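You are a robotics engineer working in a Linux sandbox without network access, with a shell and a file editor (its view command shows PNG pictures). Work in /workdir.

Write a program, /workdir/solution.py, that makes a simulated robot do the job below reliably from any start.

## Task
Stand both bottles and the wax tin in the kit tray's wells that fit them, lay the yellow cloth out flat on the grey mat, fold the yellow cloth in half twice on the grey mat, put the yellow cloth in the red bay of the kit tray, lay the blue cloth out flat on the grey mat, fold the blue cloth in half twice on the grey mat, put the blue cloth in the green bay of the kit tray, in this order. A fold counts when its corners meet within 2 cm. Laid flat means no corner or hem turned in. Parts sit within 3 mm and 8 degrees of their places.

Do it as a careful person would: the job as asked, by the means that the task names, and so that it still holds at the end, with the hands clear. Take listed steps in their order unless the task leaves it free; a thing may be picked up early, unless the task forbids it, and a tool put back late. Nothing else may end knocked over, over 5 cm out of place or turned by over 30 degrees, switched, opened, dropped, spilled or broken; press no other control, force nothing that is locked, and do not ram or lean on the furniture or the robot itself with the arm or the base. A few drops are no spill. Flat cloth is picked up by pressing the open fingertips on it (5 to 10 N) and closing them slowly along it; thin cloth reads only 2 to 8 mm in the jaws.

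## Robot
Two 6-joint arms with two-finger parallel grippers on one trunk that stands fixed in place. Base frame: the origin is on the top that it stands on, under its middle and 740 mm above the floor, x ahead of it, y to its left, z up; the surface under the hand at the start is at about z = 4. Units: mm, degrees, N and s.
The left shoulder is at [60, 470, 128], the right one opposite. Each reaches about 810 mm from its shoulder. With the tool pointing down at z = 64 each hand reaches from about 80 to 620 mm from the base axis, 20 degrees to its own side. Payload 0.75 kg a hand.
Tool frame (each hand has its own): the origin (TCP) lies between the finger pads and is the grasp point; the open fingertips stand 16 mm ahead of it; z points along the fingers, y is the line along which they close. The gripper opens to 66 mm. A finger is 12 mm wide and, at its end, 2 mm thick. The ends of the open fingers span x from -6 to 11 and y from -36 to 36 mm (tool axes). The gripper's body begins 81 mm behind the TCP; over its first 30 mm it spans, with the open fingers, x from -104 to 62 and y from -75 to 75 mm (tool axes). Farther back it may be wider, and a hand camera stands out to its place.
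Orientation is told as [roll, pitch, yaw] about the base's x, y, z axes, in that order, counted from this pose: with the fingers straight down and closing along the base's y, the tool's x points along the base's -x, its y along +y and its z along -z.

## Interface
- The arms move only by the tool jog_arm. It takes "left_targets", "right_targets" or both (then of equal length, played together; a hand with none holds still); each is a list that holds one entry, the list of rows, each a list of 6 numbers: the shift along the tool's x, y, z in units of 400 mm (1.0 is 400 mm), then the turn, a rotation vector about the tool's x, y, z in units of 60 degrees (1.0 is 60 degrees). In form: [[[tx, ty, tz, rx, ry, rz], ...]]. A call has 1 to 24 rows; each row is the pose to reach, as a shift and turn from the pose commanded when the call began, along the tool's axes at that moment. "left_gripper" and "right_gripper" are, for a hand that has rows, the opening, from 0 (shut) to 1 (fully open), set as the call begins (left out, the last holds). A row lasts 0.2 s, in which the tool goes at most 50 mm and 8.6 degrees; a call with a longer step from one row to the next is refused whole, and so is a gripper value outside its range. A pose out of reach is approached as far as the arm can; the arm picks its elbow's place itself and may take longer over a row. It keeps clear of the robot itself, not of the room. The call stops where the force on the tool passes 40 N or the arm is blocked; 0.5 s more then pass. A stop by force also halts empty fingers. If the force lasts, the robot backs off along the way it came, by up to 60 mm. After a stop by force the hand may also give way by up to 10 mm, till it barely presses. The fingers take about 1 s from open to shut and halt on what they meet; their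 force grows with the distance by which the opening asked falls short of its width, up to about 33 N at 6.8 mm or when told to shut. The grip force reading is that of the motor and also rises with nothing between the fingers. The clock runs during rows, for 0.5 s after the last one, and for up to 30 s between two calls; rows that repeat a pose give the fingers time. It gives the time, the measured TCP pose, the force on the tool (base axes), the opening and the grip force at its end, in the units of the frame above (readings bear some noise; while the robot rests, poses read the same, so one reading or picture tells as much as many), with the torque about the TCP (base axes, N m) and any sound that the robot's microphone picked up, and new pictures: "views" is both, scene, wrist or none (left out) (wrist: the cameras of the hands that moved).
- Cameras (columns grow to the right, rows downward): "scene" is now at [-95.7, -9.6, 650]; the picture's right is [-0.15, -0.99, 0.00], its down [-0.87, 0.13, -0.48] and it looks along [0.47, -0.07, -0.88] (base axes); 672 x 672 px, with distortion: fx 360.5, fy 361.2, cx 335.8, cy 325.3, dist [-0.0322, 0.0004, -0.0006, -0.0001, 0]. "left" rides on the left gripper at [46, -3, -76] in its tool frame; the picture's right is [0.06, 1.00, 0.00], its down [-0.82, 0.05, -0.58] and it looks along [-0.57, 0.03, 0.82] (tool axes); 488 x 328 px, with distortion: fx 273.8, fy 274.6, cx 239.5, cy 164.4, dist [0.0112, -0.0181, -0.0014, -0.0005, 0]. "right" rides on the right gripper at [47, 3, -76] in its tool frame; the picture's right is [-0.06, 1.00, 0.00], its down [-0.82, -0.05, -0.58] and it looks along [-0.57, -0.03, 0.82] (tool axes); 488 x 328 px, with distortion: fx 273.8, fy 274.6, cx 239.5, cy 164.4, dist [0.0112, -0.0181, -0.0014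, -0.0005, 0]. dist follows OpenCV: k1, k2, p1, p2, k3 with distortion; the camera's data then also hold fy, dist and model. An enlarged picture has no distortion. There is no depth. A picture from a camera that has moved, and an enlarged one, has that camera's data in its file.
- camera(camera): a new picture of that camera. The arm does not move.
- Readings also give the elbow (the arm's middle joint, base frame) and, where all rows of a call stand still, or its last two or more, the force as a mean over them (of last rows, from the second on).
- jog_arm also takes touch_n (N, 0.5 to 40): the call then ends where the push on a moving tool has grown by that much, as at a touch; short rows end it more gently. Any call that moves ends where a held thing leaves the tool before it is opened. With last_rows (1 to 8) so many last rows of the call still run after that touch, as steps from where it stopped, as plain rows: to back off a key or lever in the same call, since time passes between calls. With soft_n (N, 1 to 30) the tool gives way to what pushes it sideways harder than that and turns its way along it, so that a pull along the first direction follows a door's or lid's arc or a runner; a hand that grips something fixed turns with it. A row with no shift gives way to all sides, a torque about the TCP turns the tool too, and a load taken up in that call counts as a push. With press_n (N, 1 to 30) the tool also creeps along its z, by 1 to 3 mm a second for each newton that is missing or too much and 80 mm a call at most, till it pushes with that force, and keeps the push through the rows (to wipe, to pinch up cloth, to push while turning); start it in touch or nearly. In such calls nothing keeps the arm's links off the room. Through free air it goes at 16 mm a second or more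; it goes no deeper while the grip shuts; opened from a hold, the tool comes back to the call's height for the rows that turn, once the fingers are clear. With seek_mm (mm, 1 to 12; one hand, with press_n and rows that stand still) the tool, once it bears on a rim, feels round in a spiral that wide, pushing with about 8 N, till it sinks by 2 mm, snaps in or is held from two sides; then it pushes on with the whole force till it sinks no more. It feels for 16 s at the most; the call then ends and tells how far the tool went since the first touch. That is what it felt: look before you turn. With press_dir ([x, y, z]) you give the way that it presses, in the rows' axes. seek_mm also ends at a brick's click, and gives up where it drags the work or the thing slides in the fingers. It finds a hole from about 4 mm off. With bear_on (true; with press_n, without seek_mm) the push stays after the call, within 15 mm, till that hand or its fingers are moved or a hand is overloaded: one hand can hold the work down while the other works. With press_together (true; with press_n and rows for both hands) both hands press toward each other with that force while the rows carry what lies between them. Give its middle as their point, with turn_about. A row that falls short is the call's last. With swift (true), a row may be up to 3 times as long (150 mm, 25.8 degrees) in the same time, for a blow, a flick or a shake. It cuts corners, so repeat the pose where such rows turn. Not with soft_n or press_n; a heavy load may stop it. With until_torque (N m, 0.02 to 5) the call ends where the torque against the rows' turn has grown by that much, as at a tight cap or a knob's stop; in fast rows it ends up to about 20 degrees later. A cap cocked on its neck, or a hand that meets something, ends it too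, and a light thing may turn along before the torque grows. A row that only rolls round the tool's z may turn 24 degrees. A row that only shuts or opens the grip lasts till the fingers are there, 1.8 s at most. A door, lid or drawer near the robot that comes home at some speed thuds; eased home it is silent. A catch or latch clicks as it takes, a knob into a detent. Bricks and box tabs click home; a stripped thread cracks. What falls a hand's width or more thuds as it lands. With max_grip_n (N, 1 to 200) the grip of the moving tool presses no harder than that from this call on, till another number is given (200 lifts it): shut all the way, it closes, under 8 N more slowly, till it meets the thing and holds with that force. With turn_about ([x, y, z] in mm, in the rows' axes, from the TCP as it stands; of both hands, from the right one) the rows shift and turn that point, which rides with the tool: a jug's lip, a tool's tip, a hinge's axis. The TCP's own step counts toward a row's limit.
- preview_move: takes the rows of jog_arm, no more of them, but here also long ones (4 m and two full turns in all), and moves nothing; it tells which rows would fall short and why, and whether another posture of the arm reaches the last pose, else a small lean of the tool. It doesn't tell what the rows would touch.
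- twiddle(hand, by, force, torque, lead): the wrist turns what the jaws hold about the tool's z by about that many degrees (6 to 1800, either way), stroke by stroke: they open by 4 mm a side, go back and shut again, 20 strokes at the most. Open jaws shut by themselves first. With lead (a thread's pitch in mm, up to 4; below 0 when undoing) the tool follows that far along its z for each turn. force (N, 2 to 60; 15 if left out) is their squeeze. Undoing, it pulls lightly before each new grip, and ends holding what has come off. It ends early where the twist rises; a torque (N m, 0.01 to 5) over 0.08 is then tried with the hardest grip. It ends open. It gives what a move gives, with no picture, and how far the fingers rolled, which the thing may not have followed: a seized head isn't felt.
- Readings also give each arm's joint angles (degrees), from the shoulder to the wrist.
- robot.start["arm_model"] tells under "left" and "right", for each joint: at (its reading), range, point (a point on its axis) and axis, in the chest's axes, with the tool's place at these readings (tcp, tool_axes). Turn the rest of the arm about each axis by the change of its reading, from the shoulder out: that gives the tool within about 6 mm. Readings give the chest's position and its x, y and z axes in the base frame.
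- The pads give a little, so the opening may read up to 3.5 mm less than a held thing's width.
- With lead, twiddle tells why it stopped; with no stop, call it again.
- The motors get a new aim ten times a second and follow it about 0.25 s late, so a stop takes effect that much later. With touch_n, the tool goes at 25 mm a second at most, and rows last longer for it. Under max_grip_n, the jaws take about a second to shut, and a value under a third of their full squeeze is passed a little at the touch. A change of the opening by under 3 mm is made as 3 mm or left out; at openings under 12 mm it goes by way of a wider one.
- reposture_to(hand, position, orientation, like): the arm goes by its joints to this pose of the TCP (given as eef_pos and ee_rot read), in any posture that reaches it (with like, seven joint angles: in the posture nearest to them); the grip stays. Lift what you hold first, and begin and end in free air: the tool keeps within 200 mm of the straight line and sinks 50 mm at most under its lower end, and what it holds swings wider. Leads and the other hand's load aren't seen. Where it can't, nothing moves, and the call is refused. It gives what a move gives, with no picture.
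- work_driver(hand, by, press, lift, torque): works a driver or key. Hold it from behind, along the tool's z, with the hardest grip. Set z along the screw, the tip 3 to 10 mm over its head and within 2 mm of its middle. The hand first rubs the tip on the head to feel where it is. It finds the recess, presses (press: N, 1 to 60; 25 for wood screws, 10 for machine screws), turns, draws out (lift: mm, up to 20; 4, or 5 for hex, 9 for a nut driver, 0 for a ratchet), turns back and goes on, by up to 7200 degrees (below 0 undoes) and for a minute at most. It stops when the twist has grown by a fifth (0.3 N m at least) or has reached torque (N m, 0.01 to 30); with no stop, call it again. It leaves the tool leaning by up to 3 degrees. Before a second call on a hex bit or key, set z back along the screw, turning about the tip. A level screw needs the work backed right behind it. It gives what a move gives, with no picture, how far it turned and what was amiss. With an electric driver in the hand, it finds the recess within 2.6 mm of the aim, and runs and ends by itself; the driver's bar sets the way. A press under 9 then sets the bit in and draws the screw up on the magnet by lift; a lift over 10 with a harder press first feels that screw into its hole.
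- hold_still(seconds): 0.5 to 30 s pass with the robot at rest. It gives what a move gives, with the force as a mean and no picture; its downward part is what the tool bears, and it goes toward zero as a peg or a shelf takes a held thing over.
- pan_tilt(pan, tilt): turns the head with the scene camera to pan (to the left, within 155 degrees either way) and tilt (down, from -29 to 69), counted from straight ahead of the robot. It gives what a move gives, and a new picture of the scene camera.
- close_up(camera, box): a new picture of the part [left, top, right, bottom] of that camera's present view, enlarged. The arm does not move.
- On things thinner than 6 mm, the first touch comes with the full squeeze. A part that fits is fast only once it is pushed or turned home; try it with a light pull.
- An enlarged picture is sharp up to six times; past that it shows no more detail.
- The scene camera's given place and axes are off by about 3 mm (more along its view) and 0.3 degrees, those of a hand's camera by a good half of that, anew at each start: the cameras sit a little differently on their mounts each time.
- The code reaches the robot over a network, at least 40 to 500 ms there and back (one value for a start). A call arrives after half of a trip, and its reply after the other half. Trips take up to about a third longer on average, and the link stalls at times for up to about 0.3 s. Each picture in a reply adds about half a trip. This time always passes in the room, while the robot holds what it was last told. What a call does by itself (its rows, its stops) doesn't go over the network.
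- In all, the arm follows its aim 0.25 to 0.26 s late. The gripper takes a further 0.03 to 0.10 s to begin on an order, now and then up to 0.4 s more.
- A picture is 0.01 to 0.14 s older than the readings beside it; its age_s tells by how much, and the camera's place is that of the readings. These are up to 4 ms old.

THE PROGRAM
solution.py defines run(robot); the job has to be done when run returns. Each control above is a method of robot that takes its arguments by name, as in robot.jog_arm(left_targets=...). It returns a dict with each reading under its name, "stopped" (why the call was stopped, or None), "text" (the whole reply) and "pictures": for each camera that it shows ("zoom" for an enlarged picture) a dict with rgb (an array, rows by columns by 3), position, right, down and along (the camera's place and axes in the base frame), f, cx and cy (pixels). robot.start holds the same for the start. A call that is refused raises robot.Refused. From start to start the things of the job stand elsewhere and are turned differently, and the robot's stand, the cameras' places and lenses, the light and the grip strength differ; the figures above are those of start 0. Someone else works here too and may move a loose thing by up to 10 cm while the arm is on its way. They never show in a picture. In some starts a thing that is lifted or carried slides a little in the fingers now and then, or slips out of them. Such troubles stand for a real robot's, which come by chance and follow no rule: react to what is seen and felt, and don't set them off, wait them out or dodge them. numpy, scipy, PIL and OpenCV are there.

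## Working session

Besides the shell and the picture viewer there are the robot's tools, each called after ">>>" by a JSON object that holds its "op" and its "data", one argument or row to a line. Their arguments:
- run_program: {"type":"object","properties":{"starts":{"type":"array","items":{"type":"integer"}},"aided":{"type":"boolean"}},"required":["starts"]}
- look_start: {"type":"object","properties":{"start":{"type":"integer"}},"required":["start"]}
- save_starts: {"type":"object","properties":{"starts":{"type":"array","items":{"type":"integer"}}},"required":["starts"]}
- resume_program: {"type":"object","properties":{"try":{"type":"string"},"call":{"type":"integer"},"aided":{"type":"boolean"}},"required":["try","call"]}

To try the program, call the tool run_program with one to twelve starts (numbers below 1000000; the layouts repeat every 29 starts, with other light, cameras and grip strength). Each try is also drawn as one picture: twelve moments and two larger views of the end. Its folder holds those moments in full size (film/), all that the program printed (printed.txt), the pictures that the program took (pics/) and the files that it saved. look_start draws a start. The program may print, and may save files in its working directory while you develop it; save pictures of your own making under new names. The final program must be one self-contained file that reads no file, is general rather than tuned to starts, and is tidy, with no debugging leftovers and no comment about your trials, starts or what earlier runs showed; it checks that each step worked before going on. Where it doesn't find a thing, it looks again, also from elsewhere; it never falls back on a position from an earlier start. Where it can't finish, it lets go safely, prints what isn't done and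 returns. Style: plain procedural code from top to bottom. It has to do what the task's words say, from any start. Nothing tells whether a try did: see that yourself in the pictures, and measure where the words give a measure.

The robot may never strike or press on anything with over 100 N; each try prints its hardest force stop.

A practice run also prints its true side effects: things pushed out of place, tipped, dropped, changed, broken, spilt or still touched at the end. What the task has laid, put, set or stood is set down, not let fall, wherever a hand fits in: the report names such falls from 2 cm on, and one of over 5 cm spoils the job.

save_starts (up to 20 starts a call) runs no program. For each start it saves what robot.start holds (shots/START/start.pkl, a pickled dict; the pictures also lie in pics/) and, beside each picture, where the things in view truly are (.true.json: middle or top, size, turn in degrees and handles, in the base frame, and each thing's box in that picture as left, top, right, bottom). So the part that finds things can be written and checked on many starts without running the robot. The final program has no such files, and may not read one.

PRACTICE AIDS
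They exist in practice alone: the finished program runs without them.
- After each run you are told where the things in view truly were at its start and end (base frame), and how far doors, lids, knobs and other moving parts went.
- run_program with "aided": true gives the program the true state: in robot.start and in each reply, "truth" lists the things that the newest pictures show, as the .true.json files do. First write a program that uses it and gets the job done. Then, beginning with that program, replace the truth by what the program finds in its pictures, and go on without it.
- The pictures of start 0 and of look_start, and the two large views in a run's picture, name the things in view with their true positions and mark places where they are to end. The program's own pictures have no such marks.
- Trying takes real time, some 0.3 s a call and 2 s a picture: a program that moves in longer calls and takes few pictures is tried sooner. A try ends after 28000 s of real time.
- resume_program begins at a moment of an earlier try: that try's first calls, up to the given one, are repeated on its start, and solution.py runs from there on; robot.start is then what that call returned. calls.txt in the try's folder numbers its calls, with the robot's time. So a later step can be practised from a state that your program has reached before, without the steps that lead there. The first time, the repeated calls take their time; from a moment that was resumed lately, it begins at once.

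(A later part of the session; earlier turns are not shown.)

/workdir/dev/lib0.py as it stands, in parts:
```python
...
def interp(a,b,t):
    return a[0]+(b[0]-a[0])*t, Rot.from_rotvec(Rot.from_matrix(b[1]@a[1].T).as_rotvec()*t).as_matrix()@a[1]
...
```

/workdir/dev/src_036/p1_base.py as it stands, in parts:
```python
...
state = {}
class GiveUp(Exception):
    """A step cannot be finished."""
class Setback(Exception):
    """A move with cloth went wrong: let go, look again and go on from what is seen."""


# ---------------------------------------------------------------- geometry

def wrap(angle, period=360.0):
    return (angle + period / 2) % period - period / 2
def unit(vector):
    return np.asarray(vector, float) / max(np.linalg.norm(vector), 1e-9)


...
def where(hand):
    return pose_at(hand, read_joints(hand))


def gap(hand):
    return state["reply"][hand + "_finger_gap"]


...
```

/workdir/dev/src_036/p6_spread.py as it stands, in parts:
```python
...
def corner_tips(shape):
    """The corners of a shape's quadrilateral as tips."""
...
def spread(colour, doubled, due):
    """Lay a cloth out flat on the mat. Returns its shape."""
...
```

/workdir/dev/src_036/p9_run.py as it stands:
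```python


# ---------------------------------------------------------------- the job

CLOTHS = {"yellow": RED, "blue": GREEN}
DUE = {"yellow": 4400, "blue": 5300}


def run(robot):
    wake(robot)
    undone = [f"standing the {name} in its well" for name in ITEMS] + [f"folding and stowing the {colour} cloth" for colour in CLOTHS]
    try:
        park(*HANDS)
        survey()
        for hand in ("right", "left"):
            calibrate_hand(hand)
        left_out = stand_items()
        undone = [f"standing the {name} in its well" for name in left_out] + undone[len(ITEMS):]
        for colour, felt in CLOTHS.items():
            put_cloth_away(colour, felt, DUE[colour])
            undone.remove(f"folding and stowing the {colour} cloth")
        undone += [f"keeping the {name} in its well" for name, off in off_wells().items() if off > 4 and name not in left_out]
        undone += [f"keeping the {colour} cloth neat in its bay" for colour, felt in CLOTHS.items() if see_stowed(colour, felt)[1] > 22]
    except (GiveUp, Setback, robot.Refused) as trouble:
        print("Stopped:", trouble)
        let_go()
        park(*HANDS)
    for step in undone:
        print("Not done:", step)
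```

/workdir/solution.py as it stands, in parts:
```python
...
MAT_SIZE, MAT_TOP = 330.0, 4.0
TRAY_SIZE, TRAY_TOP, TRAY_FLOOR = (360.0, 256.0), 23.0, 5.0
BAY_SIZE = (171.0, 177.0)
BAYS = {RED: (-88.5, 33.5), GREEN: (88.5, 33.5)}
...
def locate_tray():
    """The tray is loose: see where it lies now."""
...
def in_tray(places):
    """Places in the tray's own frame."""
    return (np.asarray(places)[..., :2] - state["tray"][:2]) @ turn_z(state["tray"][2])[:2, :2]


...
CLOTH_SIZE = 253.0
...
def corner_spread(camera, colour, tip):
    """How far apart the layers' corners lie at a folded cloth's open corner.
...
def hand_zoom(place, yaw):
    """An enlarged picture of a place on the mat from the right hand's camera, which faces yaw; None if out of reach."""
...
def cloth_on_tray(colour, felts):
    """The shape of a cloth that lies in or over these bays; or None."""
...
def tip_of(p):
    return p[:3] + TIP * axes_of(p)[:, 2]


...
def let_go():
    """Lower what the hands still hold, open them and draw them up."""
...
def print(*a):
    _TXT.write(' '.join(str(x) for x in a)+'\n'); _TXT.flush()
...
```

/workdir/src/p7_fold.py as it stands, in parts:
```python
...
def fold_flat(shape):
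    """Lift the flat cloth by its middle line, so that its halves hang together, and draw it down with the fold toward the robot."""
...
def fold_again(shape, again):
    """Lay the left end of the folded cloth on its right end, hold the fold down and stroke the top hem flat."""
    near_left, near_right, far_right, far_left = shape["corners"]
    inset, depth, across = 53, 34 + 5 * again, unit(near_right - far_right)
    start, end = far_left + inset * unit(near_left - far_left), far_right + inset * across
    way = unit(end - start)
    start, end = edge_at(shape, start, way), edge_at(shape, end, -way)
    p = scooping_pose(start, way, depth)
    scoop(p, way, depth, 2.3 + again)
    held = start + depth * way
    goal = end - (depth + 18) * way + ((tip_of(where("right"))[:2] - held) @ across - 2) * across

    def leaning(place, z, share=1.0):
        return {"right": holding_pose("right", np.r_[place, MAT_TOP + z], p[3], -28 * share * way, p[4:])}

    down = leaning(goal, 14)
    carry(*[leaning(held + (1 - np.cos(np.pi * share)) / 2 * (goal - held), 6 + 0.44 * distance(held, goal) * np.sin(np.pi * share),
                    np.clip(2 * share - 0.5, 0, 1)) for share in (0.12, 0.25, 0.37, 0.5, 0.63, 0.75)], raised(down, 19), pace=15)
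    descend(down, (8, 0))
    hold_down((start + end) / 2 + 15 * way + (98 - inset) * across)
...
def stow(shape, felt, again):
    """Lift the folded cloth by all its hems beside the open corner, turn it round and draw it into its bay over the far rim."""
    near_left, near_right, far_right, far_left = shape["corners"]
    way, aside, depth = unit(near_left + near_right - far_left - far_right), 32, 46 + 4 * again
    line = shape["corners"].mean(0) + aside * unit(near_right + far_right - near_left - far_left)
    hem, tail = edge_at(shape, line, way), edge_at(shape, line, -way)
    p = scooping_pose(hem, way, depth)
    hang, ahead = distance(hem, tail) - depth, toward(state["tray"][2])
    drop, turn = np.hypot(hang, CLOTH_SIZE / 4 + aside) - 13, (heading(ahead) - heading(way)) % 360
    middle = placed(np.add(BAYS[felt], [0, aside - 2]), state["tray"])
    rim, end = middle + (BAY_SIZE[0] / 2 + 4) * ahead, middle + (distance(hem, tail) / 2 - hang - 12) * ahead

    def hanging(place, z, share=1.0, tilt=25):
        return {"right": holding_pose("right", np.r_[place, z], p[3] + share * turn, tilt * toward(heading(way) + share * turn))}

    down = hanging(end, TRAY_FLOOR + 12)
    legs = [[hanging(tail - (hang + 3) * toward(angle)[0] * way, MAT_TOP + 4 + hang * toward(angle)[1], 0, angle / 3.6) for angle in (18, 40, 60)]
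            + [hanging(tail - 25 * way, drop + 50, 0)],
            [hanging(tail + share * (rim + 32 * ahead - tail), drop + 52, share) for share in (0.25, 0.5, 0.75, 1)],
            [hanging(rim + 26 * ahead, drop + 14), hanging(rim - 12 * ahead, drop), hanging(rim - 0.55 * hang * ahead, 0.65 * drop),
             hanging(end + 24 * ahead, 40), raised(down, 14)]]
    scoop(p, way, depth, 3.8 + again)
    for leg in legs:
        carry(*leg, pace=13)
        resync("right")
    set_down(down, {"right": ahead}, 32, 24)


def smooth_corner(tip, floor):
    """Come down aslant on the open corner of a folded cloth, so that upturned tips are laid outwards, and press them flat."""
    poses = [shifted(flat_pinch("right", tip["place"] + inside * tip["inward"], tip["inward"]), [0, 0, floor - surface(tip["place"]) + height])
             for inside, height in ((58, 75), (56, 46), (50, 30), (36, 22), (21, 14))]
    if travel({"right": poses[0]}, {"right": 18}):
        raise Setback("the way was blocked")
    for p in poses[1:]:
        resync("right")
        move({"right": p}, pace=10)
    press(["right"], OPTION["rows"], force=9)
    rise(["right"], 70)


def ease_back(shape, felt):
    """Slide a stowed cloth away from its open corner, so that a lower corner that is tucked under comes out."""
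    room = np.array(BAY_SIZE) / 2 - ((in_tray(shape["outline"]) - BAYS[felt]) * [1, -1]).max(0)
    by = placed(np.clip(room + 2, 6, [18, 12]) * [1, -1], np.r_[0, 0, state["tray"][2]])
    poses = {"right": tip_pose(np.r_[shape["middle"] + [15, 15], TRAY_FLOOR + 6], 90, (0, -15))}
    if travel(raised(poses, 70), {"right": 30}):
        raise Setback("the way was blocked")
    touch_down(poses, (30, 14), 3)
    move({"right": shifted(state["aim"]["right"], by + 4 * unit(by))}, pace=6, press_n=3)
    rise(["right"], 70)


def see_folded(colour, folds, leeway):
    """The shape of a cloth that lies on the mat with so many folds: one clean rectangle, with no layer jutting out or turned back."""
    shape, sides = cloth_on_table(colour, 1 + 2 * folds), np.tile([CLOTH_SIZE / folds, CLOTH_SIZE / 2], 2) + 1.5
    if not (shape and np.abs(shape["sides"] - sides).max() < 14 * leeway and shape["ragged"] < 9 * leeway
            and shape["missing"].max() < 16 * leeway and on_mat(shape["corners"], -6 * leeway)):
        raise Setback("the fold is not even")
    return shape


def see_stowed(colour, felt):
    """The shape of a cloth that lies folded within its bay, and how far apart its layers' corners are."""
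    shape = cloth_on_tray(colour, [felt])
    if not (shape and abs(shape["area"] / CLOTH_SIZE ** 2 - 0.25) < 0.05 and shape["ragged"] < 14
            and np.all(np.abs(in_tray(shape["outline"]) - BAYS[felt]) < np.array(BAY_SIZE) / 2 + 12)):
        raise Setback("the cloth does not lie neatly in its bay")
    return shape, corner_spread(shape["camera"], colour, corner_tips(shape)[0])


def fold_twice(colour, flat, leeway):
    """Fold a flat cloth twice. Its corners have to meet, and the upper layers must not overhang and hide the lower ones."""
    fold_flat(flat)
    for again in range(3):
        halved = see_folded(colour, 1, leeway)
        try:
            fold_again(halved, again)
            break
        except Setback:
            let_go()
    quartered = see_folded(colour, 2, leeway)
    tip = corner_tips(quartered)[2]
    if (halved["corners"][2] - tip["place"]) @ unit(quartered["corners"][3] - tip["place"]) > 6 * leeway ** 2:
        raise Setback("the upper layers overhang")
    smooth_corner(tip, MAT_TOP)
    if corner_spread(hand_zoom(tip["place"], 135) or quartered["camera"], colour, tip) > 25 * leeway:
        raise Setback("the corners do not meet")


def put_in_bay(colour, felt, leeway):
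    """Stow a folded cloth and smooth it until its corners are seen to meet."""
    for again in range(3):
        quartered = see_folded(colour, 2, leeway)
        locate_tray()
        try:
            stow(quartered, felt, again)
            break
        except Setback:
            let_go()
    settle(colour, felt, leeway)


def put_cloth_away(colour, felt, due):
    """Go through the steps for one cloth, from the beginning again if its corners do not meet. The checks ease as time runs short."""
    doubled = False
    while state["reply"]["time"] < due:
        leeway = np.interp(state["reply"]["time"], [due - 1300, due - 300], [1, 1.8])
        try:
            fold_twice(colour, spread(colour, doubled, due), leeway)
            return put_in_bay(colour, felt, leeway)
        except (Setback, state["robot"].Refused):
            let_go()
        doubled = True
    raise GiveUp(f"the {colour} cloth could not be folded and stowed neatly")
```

```bash
cd /workdir; cat src/p3_items.py | sed -n 200,323p; ls runs/036_start92; cat dev/load.py | head -40
```

```text
            break
    return False


def crowded(points, others, room, ends=()):
    """By how much each point lacks room from the other items and the arm's base; no more is asked than the ends have."""
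    obstacles = [(foot[:2], ITEMS[name]["radius"] + room) for name, foot in others.items()]
    lacks = [min([need] + [distance(end, place) for end in ends]) - np.linalg.norm(points - place, axis=-1)
             for place, need in obstacles + [(state["arm"]["right"]["shoulder"][:2], 150)]]
    return np.max(lacks + [np.linalg.norm(points - state["arm"]["right"]["shoulder"][:2], axis=-1) - 600], 0).clip(0)


BESIDE_TRAY = grid((120, -660), (700, -260), 0, 15).reshape(-1, 3)[:, :2]


def carry_item(item, others):
    """Bring the held item over its well, low down if there is a way round the others. False if it slips."""
    start, well = where("right"), well_of(item)
    share = np.linspace(0, 1, 25)[:, None, None]
    ways = np.vstack([start[:2] + share * (BESIDE_TRAY - start[:2]), BESIDE_TRAY + share * (well - BESIDE_TRAY)])
    tight = crowded(ways, others, 52, (start, well)).max(0)
    best = np.argmin(np.linalg.norm(BESIDE_TRAY - start[:2], axis=1) + np.linalg.norm(BESIDE_TRAY - well, axis=1) + 40 * tight)
    z = item["grip"] + (50 if tight[best] < 6 else 135)
    for route in (at_height(start, z), at_height(start, z), [pose(BESIDE_TRAY[best], z, start[3]), pose(well, z, outward("right", well))]):
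        resync("right")
        if move({"right": route}, pace=22) or not grips(item):
            return False
    return True


def upright_over(item, foot):
    """The pose at which the held item stands upright at foot, and its foot in the tool's axes; as it now lies in the jaws."""
    stay(["right"], 1, views="wrist")
    held, tilt = in_hand(item)
    yaw = outward("right", foot)
    p = pose(foot, foot[2], yaw, -tilt * toward(yaw))
    return shifted(p, -axes_of(p) @ (held * [1, 0, 1])), held * [1, 0, 1]


def insert_item(item):
    """Lower the held item into its well; where it comes to rest on the rim, lift it and aim anew."""
    for _ in range(2):
        rim, foot = upright_over(item, np.r_[well_of(item), TRAY_TOP])
        for height, within in ((18, 6), (10, 2), (4, 1.2)):
            centre(shifted(rim, [0, 0, height]), foot, within)
        stay(["right"], 1)
        for height in (-1, -8):
            resync("right")
            move({"right": shifted(rim, [0, 0, height])}, pace=4)
        if where("right")[2] < rim[2] - 4 or not grips(item):
            press(["right"], 7, force=4)
            return True
        resync("right")
        move({"right": shifted(rim, [0, 0, 34])}, pace=15)
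        locate_tray()
    return False


def put_aside(item, others):
    """Stand the held item on the nearest free part of the table."""
    here = where("right")
    cost = np.linalg.norm(BESIDE_TRAY - here[:2], axis=1) + 20 * crowded(BESIDE_TRAY, others, 60)
    spot = BESIDE_TRAY[np.argmin(cost + 20 * (item["radius"] + 18 - off_tray(BESIDE_TRAY)).clip(0))]
    resync("right")
    move({"right": shifted(here, [0, 0, 25])}, pace=12)
    down, _ = upright_over(item, np.r_[spot, 0])
    move({"right": [np.r_[here[:2], down[2] + 42, down[3:]], shifted(down, [0, 0, 42])]}, pace=15)
    descend({"right": down}, (20, 5))
    press(["right"], 5, force=3)


def stand_item(item, foot, others):
    """Take an item to its well. False if it has been left somewhere else."""
    locate_tray()
    if not take_item(item, foot, others):
        return False
    inserted = carry_item(item, others) and insert_item(item)
    if not inserted and gap("right") > 10:
        put_aside(item, others)
    clear_of_items(item)
    return inserted


def reseat(item):
    """Centre an item that is caught on its well's rim, by closing the jaws on it one way and then the other."""
    well = well_of(item)
    for yaw in (outward("right", well) + 85, outward("right", well)):
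        p = pose(well, TRAY_FLOOR + item["grip"] + 5, yaw)
        travel({"right": at_height(p, 170)}, {"right": FULL_GAP})
        descend({"right": p}, (item["height"] - item["grip"] + 45, 25))
        centre(p)
        stay(["right"], 1, {"right": 0})
        press(["right"], 4, force=4)
        clear_of_items(item)


def off_wells():
    """For each item, how far it is seen from standing on the floor of its well."""
    park(*HANDS)
    locate_tray()
    wells = np.array([well_of(item) for item in ITEMS.values()])
    camera = scene_zoom(np.vstack([np.insert(wells, 2, z, 1) for z in (0, 110)]), 20)
    seen = {name: standing_at(camera, item, well_of(item), 30, TRAY_FLOOR) for name, item in ITEMS.items()}
    return {name: distance(foot, well_of(ITEMS[name])) + 30 * max(1.5 * SURE - sure, 0) for name, (foot, sure) in seen.items()}


def stand_items():
    """Stand the bottles and the tin in their wells, the tallest first. Returns those that are not in."""
    off, reseated = dict.fromkeys(ITEMS, np.inf), []
    for turn in range(6):
        for name in [name for name in ITEMS if 2.8 < off[name] < 22 and reseated.count(name) < 2]:
            reseat(ITEMS[name])
            reseated.append(name)
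            off[name] = 0
        feet = find_items([name for name in ITEMS if off[name] > 4], (1.3 + 0.45 * turn) * SURE)
        feet.update({name: np.r_[well_of(item), TRAY_FLOOR] for name, item in ITEMS.items() if off[name] <= 4})
        for name in [name for name in ITEMS if name in feet and off[name] > 4]:
            if not stand_item(ITEMS[name], feet.pop(name), feet):
                break
            feet[name] = np.r_[well_of(ITEMS[name]), TRAY_FLOOR]
        off = off_wells()
        if max(off.values()) <= 2.8:
            break
    return [name for name in ITEMS if off[name] > 4]
calls.txt
film
film.png
log.pkl
log.txt
pics
printed.txt
solution.py
import pickle,glob,os,sys,numpy as np,cv2
np.set_printoptions(linewidth=200,suppress=True,precision=2)
def src(*names):
    return ''.join(open(f).read() for f in sorted(glob.glob('/workdir/src/p*.py')) if not names or os.path.basename(f)[:2] in names)
from mont import mont
def show(ims,cols,name='a',scale=1):
    im=mont(ims,cols)
    if scale!=1: im=cv2.resize(im,None,fx=scale,fy=scale,interpolation=cv2.INTER_AREA)
    cv2.imwrite(f'/workdir/view/{name}.png',im[...,::-1])
def runs(n=None):
    al=sorted(glob.glob('/workdir/runs/*_*')); n=n or al[-1].split('/')[-1].split('_')[0]
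    return sorted([r for r in al if r.split('/')[-1].split('_')[0]=='%03d'%int(n)],key=lambda r:int(''.join(c for c in r.split('_')[-1] if c.isdigit()) or 0))
def log(run):
    L=pickle.load(open(run+'/log.pkl','rb'))
    files={c:sorted(glob.glob(f'{run}/pics/*_{c}.png'),key=lambda f:int(os.path.basename(f).split('_')[0])) for c in('scene','left','right','zoom')}
    for d in L:
        for c,p in d['pictures'].items(): p['file']=files[c][p['n']] if p['n']<len(files[c]) else None
    return L
def pic(d,c=None):
    p=d['pictures'][c] if c else next(iter(d['pictures'].values()))
    return dict(p,rgb=cv2.imread(p['file'])[...,::-1].copy())
def label(im,t):
    im=np.ascontiguousarray(im).copy(); cv2.putText(im,str(t),(4,16),0,0.55,(0,0,0),3); cv2.putText(im,str(t),(4,16),0,0.55,(0,255,0),1); return im
```

```bash
cd /workdir; python3 dev/s5.py 035; python3 dev/s5.py 036
```

```text
82 items t=172 
   y hi11 n5 t=343 !out_of_reach 
   y hi16 n14 t=906 !out_of_reach 
   y hi11 [Stopped: time] !time [Not done: folding and stowing the yellow cloth] [Not done: folding and stowing the blue cloth]
83 items t=169 
   y hi16 n5 t=359 one4,5 g2.1 two16/18 O6 G23 g3.0 bay23/31 
   b hi11 n9 t=913 one4,16 g2.7 two18/21 O-1 G9 g9.0 G18 bay23/31 T: G9 bay27/30 T: G5 bay29/31 
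   b hi16 [Stopped: time] !time [Not done: folding and stowing the blue cloth]
84 items t=202 
   y hi11 n10 t=694 one7,5 g5.6 two10/22 O5 G17 g9.9 G19 bay6/28 T: G17 bay9/21 T: G15 bay9/19 
   b hi16 [Stopped: time] !time [Not done: folding and stowing the blue cloth]
85 items t=165 
   y hi16 n5 t=341 one4,1 g9.1 two17/24 O-1 G24 g4.2 bay19/31 
   b hi11 n6 t=718 one6,2 g2.3 two17/24 O2 G17 g7.5 G16 bay9/25 T: G17 bay18/25 T: G11 bay24/25 
   b hi16 [Stopped: time] !time [Not done: folding and stowing the blue cloth]
86 items t=153 
   y hi11 n7 t=363 one1,2 g2.1 two9/20 O-2 G15 g5.8 G23 bay22/36 T: G23 bay13/26 T: G10 bay7/17 
   b hi16 n4 t=675 one7,4 g4.1 two8/9 O-1 G13 g6.0 G15 bay11/12 T: G10 bay11/12 T: G9 bay26/26 
   b hi11 [Stopped: time] !time [Not done: folding and stowing the blue cloth]
87 items t=150 
   y hi16 STOP !stopped_in_row_4_(ri STOP n5 t=281 !out_of_reach 
   y hi11 n5 t=494 !out_of_reach 
   y hi16 n5 t=677 !out_of_reach 
   y hi11 n6 t=905 !out_of_reach 
   y hi16 [Stopped: time] !time [Not done: folding and stowing the yellow cloth] [Not done: folding and stowing the blue cloth]
88 items t=159 
   y hi11 n8 t=437 one9,5 g2.3 two24/30 O7 G23 g3.1 G33 bay25/26 T: G21 bay22/23 T: G24 bay23/23 
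   b hi16 n4 t=745 one7,5 g2.0 two9/16 O-0 G14 g7.9 G31 bay10/30 T: G16 bay11/18 T: G11 bay11/13 
   b hi11 [Stopped: time] !time [Not done: folding and stowing the blue cloth]
89 items t=176 
   y hi16 n5 t=416 one11,4 g1.9 two18/23 O1 G28 g10.0 bay14/28 
   b hi11 n6 t=819 one6,4 g2.7 two12/21 O-1 G21 g9.2 G20 bay11/19 T: G18 bay11/17 T: G12 bay9/13 
   b hi16 [Stopped: time] !time [Not done: folding and stowing the blue cloth]
90 STOP items t=146 items t=156 items t=167 items t=177 items t=188 items t=198 
   y hi16 n6 t=439 one3,6 g2.3 two15/15 O1 G13 g9.0 bay25/26 
   b hi11 n5 t=748 one15,5 g6.7 two19/19 O0 G20 g6.1 bay13/22 
   b hi16 [Stopped: time] !time [Not done: standing the wax tin in its well] [Not done: folding and stowing the blue cloth]
91 STOP items t=193 
   y hi16 n11 t=689 one8,15 g2.2 two23/24 O21 !the_upper_layers_ove 
   y hi11 [Stopped: time] !time [Not done: folding and stowing the yellow cloth] [Not done: folding and stowing the blue cloth]
92 items t=179 
   y hi11 n5 t=381 !out_of_reach 
   y hi16 n6 t=656 !out_of_reach 
   y hi11 n5 t=919 !out_of_reach 
   y hi16 [Stopped: time] !time [Not done: folding and stowing the yellow cloth] [Not done: folding and stowing the blue cloth]
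93 items t=167 
   y hi11 n5 t=323 one5,7 g43.5 !the_way_was_blocked one5,7 g3.2 two16/20 O-2 G17 g3.0 bay26/29 
   b hi16 n4 t=617 one1,16 g1.9 two28/29 O3 G27 g6.8 G25 bay15/17 T: G20 bay12/14 T: G18 bay11/13 
   b hi11 [Stopped: time] !time [Not done: folding and stowing the blue cloth]
82 items t=167 
   y ro9 n3 t=265 one7,5 g2.2 two35/38 O2 T: G21 two33/34 O3 g3.1 G24 bay34/34 T: G25 bay35/36 T: G26 bay35/36 E: G25 bay35/36 T: G24 bay35/35 
   b ro24 n6 t=710 one8,7 g5.0 two21/23 O6 T: G25 two21/23 O6 g2.8 G19 bay26/26 E: G19 bay27/27 T: G18 bay27/27 T: G18 bay26/26 T: G19 bay26/26 
   b ro9 [Stopped: time] !time [Not done: folding and stowing the blue cloth]
87 items t=145 
   y ro24 n5 t=321 one4,4 g3.9 two28/33 O1 T: G36 two26/31 O1 g6.3 G24 bay21/23 T: G30 bay23/28 T: G28 bay24/27 E: G29 bay25/28 T: G28 bay25/28 
   b ro9 n5 t=701 one1,8 g1.8 !the_layers_were_not_ one10,11REJ 
   b ro24 [Stopped: time] !time [Not done: folding and stowing the blue cloth]
90 items t=155 
   y ro24 n9 t=483 one9,6 g2.1 two19/23 O1 T: G35 two20/23 O1 g3.1 G34 bay20/32 T: G9 bay13/19 T: G9 bay13/19 E: G10 bay12/19 T: G10 bay12/18 
   b ro9 [Stopped: time] !time [Not done: folding and stowing the blue cloth]
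92 items t=173 
   y ro9 n4 t=345 one10,1 g2.2 two8/15 O-1 T: G15 two11/16 O0 g9.3 bay185/186 
   y ro24 n9 t=900 one5,7 g2.2 two48/49 O-0 T: G4 two46/47 O-0 g5.8 G35 bay26/32 T: G26 bay29/31 T: G34 bay29/32 E: G36 bay31/34 T: G37 bay32/35 
   b ro9 [Stopped: time] !time [Not done: folding and stowing the blue cloth]
94 items t=147 
   y ro24 n4 t=282 one5,7 g2.3 two18/22 O0 T: G24 two20/22 O1 g6.3 G21 bay18/23 E: G22 bay20/23 T: G1 bay22/24 T: G23 bay22/23 T: G24 bay23/24 
   b ro9 n6 t=669 one17,1 g2.0 two21/21 O-3 T: G27 two21/21 O-3 g2.6 G24 bay19/20 T: G20 bay18/19 T: G19 bay22/22 E: G19 bay20/20 T: G18 bay21/22 
   b ro24 [Stopped: time] !time [Not done: folding and stowing the blue cloth]
95 items t=148 
   y ro9 n5 t=328 one6,3 g3.3 two19/21 O2 T: G22 two20/22 O4 g8.5 G19 bay14/30 T: G13 bay21/27 T: G12 bay23/27 E: G13 bay21/27 T: G11 bay22/25 
   b ro24 n6 t=757 one9,6 g3.0 two39/42 O0 T: G20 two19/22 O2 g3.0 G15 bay13/19 E: G20 bay14/21 T: G18 bay12/18 T: G12 bay12/14 T: G14 bay12/13 
   b ro9 [Stopped: time] !time [Not done: folding and stowing the blue cloth]
96 items t=175 
   y ro24 n4 t=309 one6,3 g2.3 two30/38 O2 T: G30 two19/28 O4 g3.8 G28 bay17/29 T: G21 bay22/28 T: G19 bay22/24 E: G18 bay19/21 T: G9 bay17/18 
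   b ro9 n7 t=812 one2,2 g2.3 two14/20 O3 T: G19 two17/21 O5 g6.1 G14 bay9/19 E: G16 bay10/19 T: G10 bay9/10 T: G8 bay9/9 T: G7 bay10/10 
   b ro24 [Stopped: time] !time [Not done: folding and stowing the blue cloth]
97 items t=136 items t=216 
   y ro9 n4 t=347 one35,4 g2.0 two56/57 O6 T: G17 two57/58REJ 
   y ro24 n5 t=645 one5,2 g8.9 two12/13 O-0 T: G14 two10/11 O-0 g5.3 G17 bay16/20 E: G18 bay15/17 T: G17 bay17/17 T: G17 bay17/17 T: G18 bay17/17 
   b ro9 [Stopped: time] !time [Not done: folding and stowing the blue cloth]
98 items t=176 
   y ro9 n5 t=351 one14,3 g3.5 two14/18 O-2 T: G16 two16/19 O-1 g2.9 G5 bay23/38 E: G2 bay21/31 T: G5 bay23/28 T: G5 bay23/28 T: G5 bay23/28 
   b ro24 n6 t=823 one7,3 g2.0 two19/22 O4 T: G14 two21/23 O4 g4.1 G7 bay27/28 T: G8 bay31/31 T: G4 bay33/33 E: G6 bay33/33 T: G4 bay32/32 
   b ro9 [Stopped: time] !time [Not done: folding and stowing the blue cloth]
99 items t=156 
   y ro24 n5 t=315 one1,3 g2.1 two22/23 O10 T: G15 two22/23 O10 g3.0 G27 bay29/30 T: G27 bay27/27 T: G26 bay26/26 E: G26 bay26/26 T: G25 bay26/27 
   b ro9 n6 t=771 one5,6 g7.4 two199/199REJ 
   b ro24 [Stopped: time] !time [Not done: folding and stowing the blue cloth]
100 items t=166 items t=193 
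   y ro24 n5 t=351 one6,18 g2.3 two21/34 O17 !the_upper_layers_ove 
   y ro9 n7 t=714 one13,15 g2.3 two32/32 O6 T: G24 two33/33 O7 g3.6 G3 bay35/35 E: G24 bay32/32 T: G21 bay34/34 T: G2 bay36/36 T: G2 bay36/36 
   b ro24 [Stopped: time] !time [Not done: folding and stowing the blue cloth]
101 items t=146 
   y ro24 n6 t=366 one15,1 g2.4 two20/22 O-1 T: G24 two19/21 O-0 g6.6 G25 bay11/21 E: G24 bay13/17 T: G21 bay14/16 T: G20 bay13/15 T: G20 bay13/15 
   b ro9 n6 t=773 one7,3 g41.1 !the_way_was_blocked one7,3 g3.9 two15/20 O-2 T: G19 two15/18 O-2 g3.9 G28 bay17/26 T: G18 bay17/20 T: G13 bay16/19 E: G18 bay14/17 T: G17 bay13/17 
   b ro24 [Stopped: time] !time [Not done: folding and stowing the blue cloth]
```

```bash
cd /workdir; cp -r src dev/src_036b; python3 - <<'E'
import re
p='src/p7_fold.py'; s=open(p).read()
def rep(a,b):
    global s
    assert s.count(a)==1,a
    s=s.replace(a,b)
rep('''    held = start + depth * way
    goal = end - (depth + 18) * way + ((tip_of(where("right"))[:2] - held) @ across - 2) * across
''','''    held, bunched = start + depth * way, np.clip(2.5 * (gap("right") - 3), 0, 8)
    goal = end - (depth + 18 - bunched) * way + ((tip_of(where("right"))[:2] - held) @ across - 5) * across
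''')
rep('hang - 12) * ahead','hang - 3) * ahead')
rep('OPTION["rows"]','16')
a=s.index('def ease_back'); b=s.index('def see_folded'); s=s[:a]+s[b:]
a=s.index('def see_stowed')
s=s[:a]+'''def see_stowed(colour, felt):
    """The open corner of a cloth that lies folded within its bay, and how far apart its layers' corners are."""
    shape = cloth_on_tray(colour, [felt])
    if not (shape and abs(shape["area"] / CLOTH_SIZE ** 2 - 0.25) < 0.05 and shape["ragged"] < 14
            and np.all(np.abs(in_tray(shape["outline"]) - BAYS[felt]) < np.array(BAY_SIZE) / 2 + 12)):
        return None, np.inf
    tip = corner_tips(shape)[0]
    return tip, corner_spread(shape["camera"], colour, tip)


def check_corners(apart, least, most, leeway):
    """The layers' corners have to lie close together. But where no hem shows at all, a corner is tucked under."""
    if not least * (2 - leeway) <= apart <= most * leeway:
        raise Setback("its corners do not meet")


def fold_twice(colour, flat, leeway):
    """Fold a flat cloth twice. Its corners have to meet, and the upper layers must not overhang and hide the lower ones."""
    fold_flat(flat)
    for again in range(3):
        halved = see_folded(colour, 1, leeway)
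        try:
            fold_again(halved, again)
            break
        except Setback:
            let_go()
    quartered = see_folded(colour, 2, leeway)
    tip = corner_tips(quartered)[2]
    if (halved["corners"][2] - tip["place"]) @ unit(quartered["corners"][3] - tip["place"]) > 7 * leeway ** 2:
        raise Setback("its upper layers overhang")
    smooth_corner(tip, MAT_TOP)
    check_corners(corner_spread(hand_zoom(tip["place"], 135) or quartered["camera"], colour, tip), 7, 22.5, leeway)


def put_in_bay(colour, felt, leeway):
    """Stow a folded cloth and smooth it until its corners are seen to meet."""
    for again in range(3):
        quartered = see_folded(colour, 2, leeway)
        locate_tray()
        try:
            stow(quartered, felt, again)
            break
        except Setback:
            let_go()
    tip, apart = see_stowed(colour, felt)
    if not tip:
        raise Setback("it does not lie neatly in its bay")
    for again, (least, most) in enumerate(((10, 36), (0, 26), (0, 22))):
        check_corners(apart, least, most, leeway)
        smooth_corner(tip, TRAY_FLOOR)
        tip, apart = see_stowed(colour, felt)
        if again and apart < 17.5:
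            break
    check_corners(apart, 5, 17.5, leeway)


def put_cloth_away(colour, felt, due):
    """Go through the steps for one cloth, from the beginning again if one of them fails. The checks ease as time runs short."""
    doubled = False
    while state["reply"]["time"] < due:
        leeway = np.interp(due - state["reply"]["time"], [350, 650, 1000, 2500], [2, 1.25, 1.05, 1])
        try:
            fold_twice(colour, spread(colour, doubled, due + 200), leeway)
            put_in_bay(colour, felt, leeway)
            return
        except (*MISHAPS, state["robot"].Refused) as trouble:
            print(f"Starting over with the {colour} cloth: {trouble}")
            let_go()
        doubled = True
    raise GiveUp(f"the {colour} cloth could not be folded and stowed neatly")
'''
rep('raise Setback("the fold is not even")','raise Setback("its fold is not even")')
open(p,'w').write(s)

p='src/p1_base.py'; s=open(p).read()
rep('''    """A move with cloth went wrong: let go, look again and go on from what is seen."""
''','''    """A move with cloth went wrong: let go, look again and go on from what is seen."""


# A picture from which no shape can be worked out counts as a setback, too.
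MISHAPS = (Setback, ValueError, IndexError, cv2.error)
''')
open(p,'w').write(s)

p='src/p6_spread.py'; s=open(p).read()
rep('except (Setback, state["robot"].Refused):','except (*MISHAPS, state["robot"].Refused):')
open(p,'w').write(s)

p='src/p9_run.py'; s=open(p).read()
rep('DUE = {"yellow": 4400, "blue": 5300}','DUE = {"yellow": 2400, "blue": 3600}  # after so many seconds a cloth is not begun anew')
rep('except (GiveUp, Setback, robot.Refused) as trouble:','except (GiveUp, *MISHAPS, robot.Refused) as trouble:')
rep('> 22]','> 24]')
open(p,'w').write(s)
E
cat src/p*.py > solution.py; python3 dev/check.py u; grep -n "OPTION\|truth\|print(" solution.py
sed -i '/attempt(.ease/d' dev/sim.py; time python3 dev/sim.py 2>&1 | awk '{printf "%s ; ", substr($0,1,110)} /^\[/{print ""}'
```

```text
undefined: set()
unused: ['run'] []
1884:            print(f"Starting over with the {colour} cloth: {trouble}")
1912:        print("Stopped:", trouble)
1916:        print("Not done:", step)
[395. -10.   0.] ; 
fold1 clear 60 bottles 146 rows 104 cpu 0.8 [('left', array([234.,  81.,  30.,  78.,  17.,  -0.]), array([-23. ; fold1 clear 60 bottles 146 rows 102 cpu 0.7 [('left', array([234.,  81.,  30.,  78.,  17.,  -0.]), array([-23. ; fold1 clear 60 bottles 146 rows 104 cpu 0.7 [('left', array([234.,  81.,  30.,  78.,  17.,  -0.]), array([-23. ; fold2 clear 10 bottles 119 rows 135 cpu 0.6 [] ['touch_down', 'descend', 'move', 'follow'] ; stow clear 418 bottles 75 rows 127 cpu 0.4 []  ; smooth clear 514 bottles 78 rows 45 cpu 0.2 []  ; back clear 175 bottles 55 rows 99 cpu 0.3 []  ; stow clear 418 bottles 67 rows 128 cpu 0.4 []  ; smooth clear 555 bottles 50 rows 49 cpu 0.2 []  ; back clear 175 bottles 34 rows 103 cpu 0.3 []  ; matsmooth clear 399 bottles 170 rows 53 cpu 0.2 []  ; shake clear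 176 bottles 119 rows 119 cpu 0.7 []  ; shake clear 176 bottles 119 rows 119 cpu 0.7 []  ; iron clear 70 bottles 209 rows 75 cpu 0.4 []  ; iron clear 70 bottles 158 rows 75 cpu 0.5 []  ; iron clear 70 bottles 166 rows 73 cpu 0.5 []  ; iron clear 70 bottles 199 rows 73 cpu 0.4 []  ; [345. -60.   0.] ; 
fold1 clear 60 bottles 153 rows 102 cpu 0.6 [('left', array([194.,  49.,  29.,  78.,  13.,   0.]), array([-16. ; fold1 clear 60 bottles 153 rows 98 cpu 0.6 [('left', array([194.,  49.,  29.,  78.,  13.,   0.]), array([-16., ; fold1 clear 60 bottles 153 rows 101 cpu 0.6 [('left', array([194.,  49.,  29.,  78.,  13.,   0.]), array([-16. ; fold2 clear 20 bottles 129 rows 134 cpu 0.7 []  ; stow clear 458 bottles 75 rows 127 cpu 0.4 []  ; smooth clear 559 bottles 78 rows 41 cpu 0.1 []  ; back clear 174 bottles 56 rows 97 cpu 0.3 []  ; stow clear 458 bottles 67 rows 127 cpu 0.4 []  ; smooth clear 591 bottles 50 rows 45 cpu 0.1 []  ; back clear 174 bottles 33 rows 101 cpu 0.3 []  ; matsmooth clear 428 bottles 177 rows 49 cpu 0.2 []  ; shake clear 176 bottles 111 rows 119 cpu 0.8 []  ; shake clear 176 bottles 111 rows 119 cpu 0.6 []  ; iron clear 70 bottles 179 rows 75 cpu 0.5 []  ; iron clear 70 bottles 179 rows 75 cpu 0.6 []  ; iron clear 70 bottles 179 rows 73 cpu 0.6 []  ; iron clear 70 bottles 179 rows 73 cpu 0.5 []  ; [395. -60.   0.] ; 
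fold1 clear 60 bottles 160 rows 104 cpu 0.7 [('left', array([234.,  47.,  30.,  78.,  17.,   0.]), array([-22. ; fold1 clear 60 bottles 160 rows 102 cpu 0.6 [('left', array([234.,  47.,  30.,  78.,  17.,   0.]), array([-22. ; fold1 clear 60 bottles 160 rows 104 cpu 0.7 [('left', array([234.,  47.,  30.,  78.,  17.,   0.]), array([-22. ; fold2 clear 20 bottles 128 rows 134 cpu 0.7 []  ; stow clear 458 bottles 75 rows 128 cpu 0.5 []  ; smooth clear 563 bottles 78 rows 41 cpu 0.2 []  ; back clear 174 bottles 56 rows 100 cpu 0.3 []  ; stow clear 458 bottles 67 rows 127 cpu 0.4 []  ; smooth clear 602 bottles 50 rows 47 cpu 0.2 []  ; back clear 174 bottles 34 rows 105 cpu 0.2 []  ; matsmooth clear 436 bottles 179 rows 51 cpu 0.2 []  ; shake clear 175 bottles 111 rows 121 cpu 0.6 []  ; shake clear 175 bottles 111 rows 121 cpu 0.6 []  ; iron clear 70 bottles 205 rows 75 cpu 0.6 []  ; iron clear 70 bottles 180 rows 75 cpu 0.5 []  ; iron clear 70 bottles 190 rows 73 cpu 0.5 []  ; iron clear 70 bottles 205 rows 73 cpu 0.5 []  ; [345. -10.   0.] ; 
fold1 clear 60 bottles 139 rows 102 cpu 0.6 [('left', array([194.,  83.,  29.,  78.,  13.,   0.]), array([-16. ; fold1 clear 60 bottles 139 rows 98 cpu 0.6 [('left', array([194.,  83.,  29.,  78.,  13.,   0.]), array([-16., ; fold1 clear 60 bottles 139 rows 102 cpu 0.6 [('left', array([194.,  83.,  29.,  78.,  13.,   0.]), array([-16. ; fold2 clear 17 bottles 119 rows 134 cpu 0.6 []  ; stow clear 418 bottles 75 rows 127 cpu 0.4 []  ; smooth clear 510 bottles 78 rows 45 cpu 0.2 []  ; back clear 174 bottles 56 rows 97 cpu 0.3 []  ; stow clear 418 bottles 67 rows 127 cpu 0.4 []  ; smooth clear 544 bottles 50 rows 49 cpu 0.2 []  ; back clear 174 bottles 33 rows 102 cpu 0.3 []  ; matsmooth clear 391 bottles 167 rows 53 cpu 0.2 []  ; shake clear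 176 bottles 117 rows 120 cpu 0.7 []  ; shake clear 176 bottles 117 rows 120 cpu 0.6 []  ; iron clear 70 bottles 183 rows 75 cpu 0.5 []  ; iron clear 70 bottles 156 rows 75 cpu 0.5 []  ; iron clear 70 bottles 168 rows 73 cpu 0.5 []  ; iron clear 70 bottles 183 rows 73 cpu 0.6 []  ; [295. -10.   0.] ; 
fold1 clear 60 bottles 128 rows 105 cpu 0.6 [('left', array([194.,  83.,  29.,  78.,  13.,   0.]), array([-16. ; fold1 clear 60 bottles 128 rows 102 cpu 0.5 [('left', array([194.,  83.,  29.,  78.,  13.,   0.]), array([-16. ; fold1 clear 60 bottles 128 rows 105 cpu 0.6 [('left', array([194.,  83.,  29.,  78.,  13.,   0.]), array([-16. ; fold2 clear 17 bottles 117 rows 134 cpu 0.6 []  ; stow clear 418 bottles 75 rows 127 cpu 0.3 []  ; smooth clear 511 bottles 78 rows 45 cpu 0.2 []  ; back clear 174 bottles 56 rows 96 cpu 0.3 []  ; stow clear 418 bottles 67 rows 127 cpu 0.3 []  ; smooth clear 529 bottles 50 rows 45 cpu 0.2 []  ; back clear 174 bottles 33 rows 97 cpu 0.3 []  ; matsmooth clear 391 bottles 166 rows 53 cpu 0.2 []  ; shake clear 176 bottles 115 rows 124 cpu 0.7 [('right', array([ 367., -145.,   32.,  178.,  -11.,   23.]), arr ; shake clear 176 bottles 115 rows 124 cpu 0.6 [('right', array([ 367., -145.,   32.,  178.,  -11.,   23.]), arr ; iron clear 70 bottles 166 rows 75 cpu 0.5 []  ; iron clear 70 bottles 156 rows 75 cpu 0.5 []  ; iron clear 70 bottles 166 rows 73 cpu 0.5 []  ; iron clear 70 bottles 166 rows 73 cpu 0.4 []  ; real	0m41.127s
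user	0m40.081s
sys	0m0.299s
```

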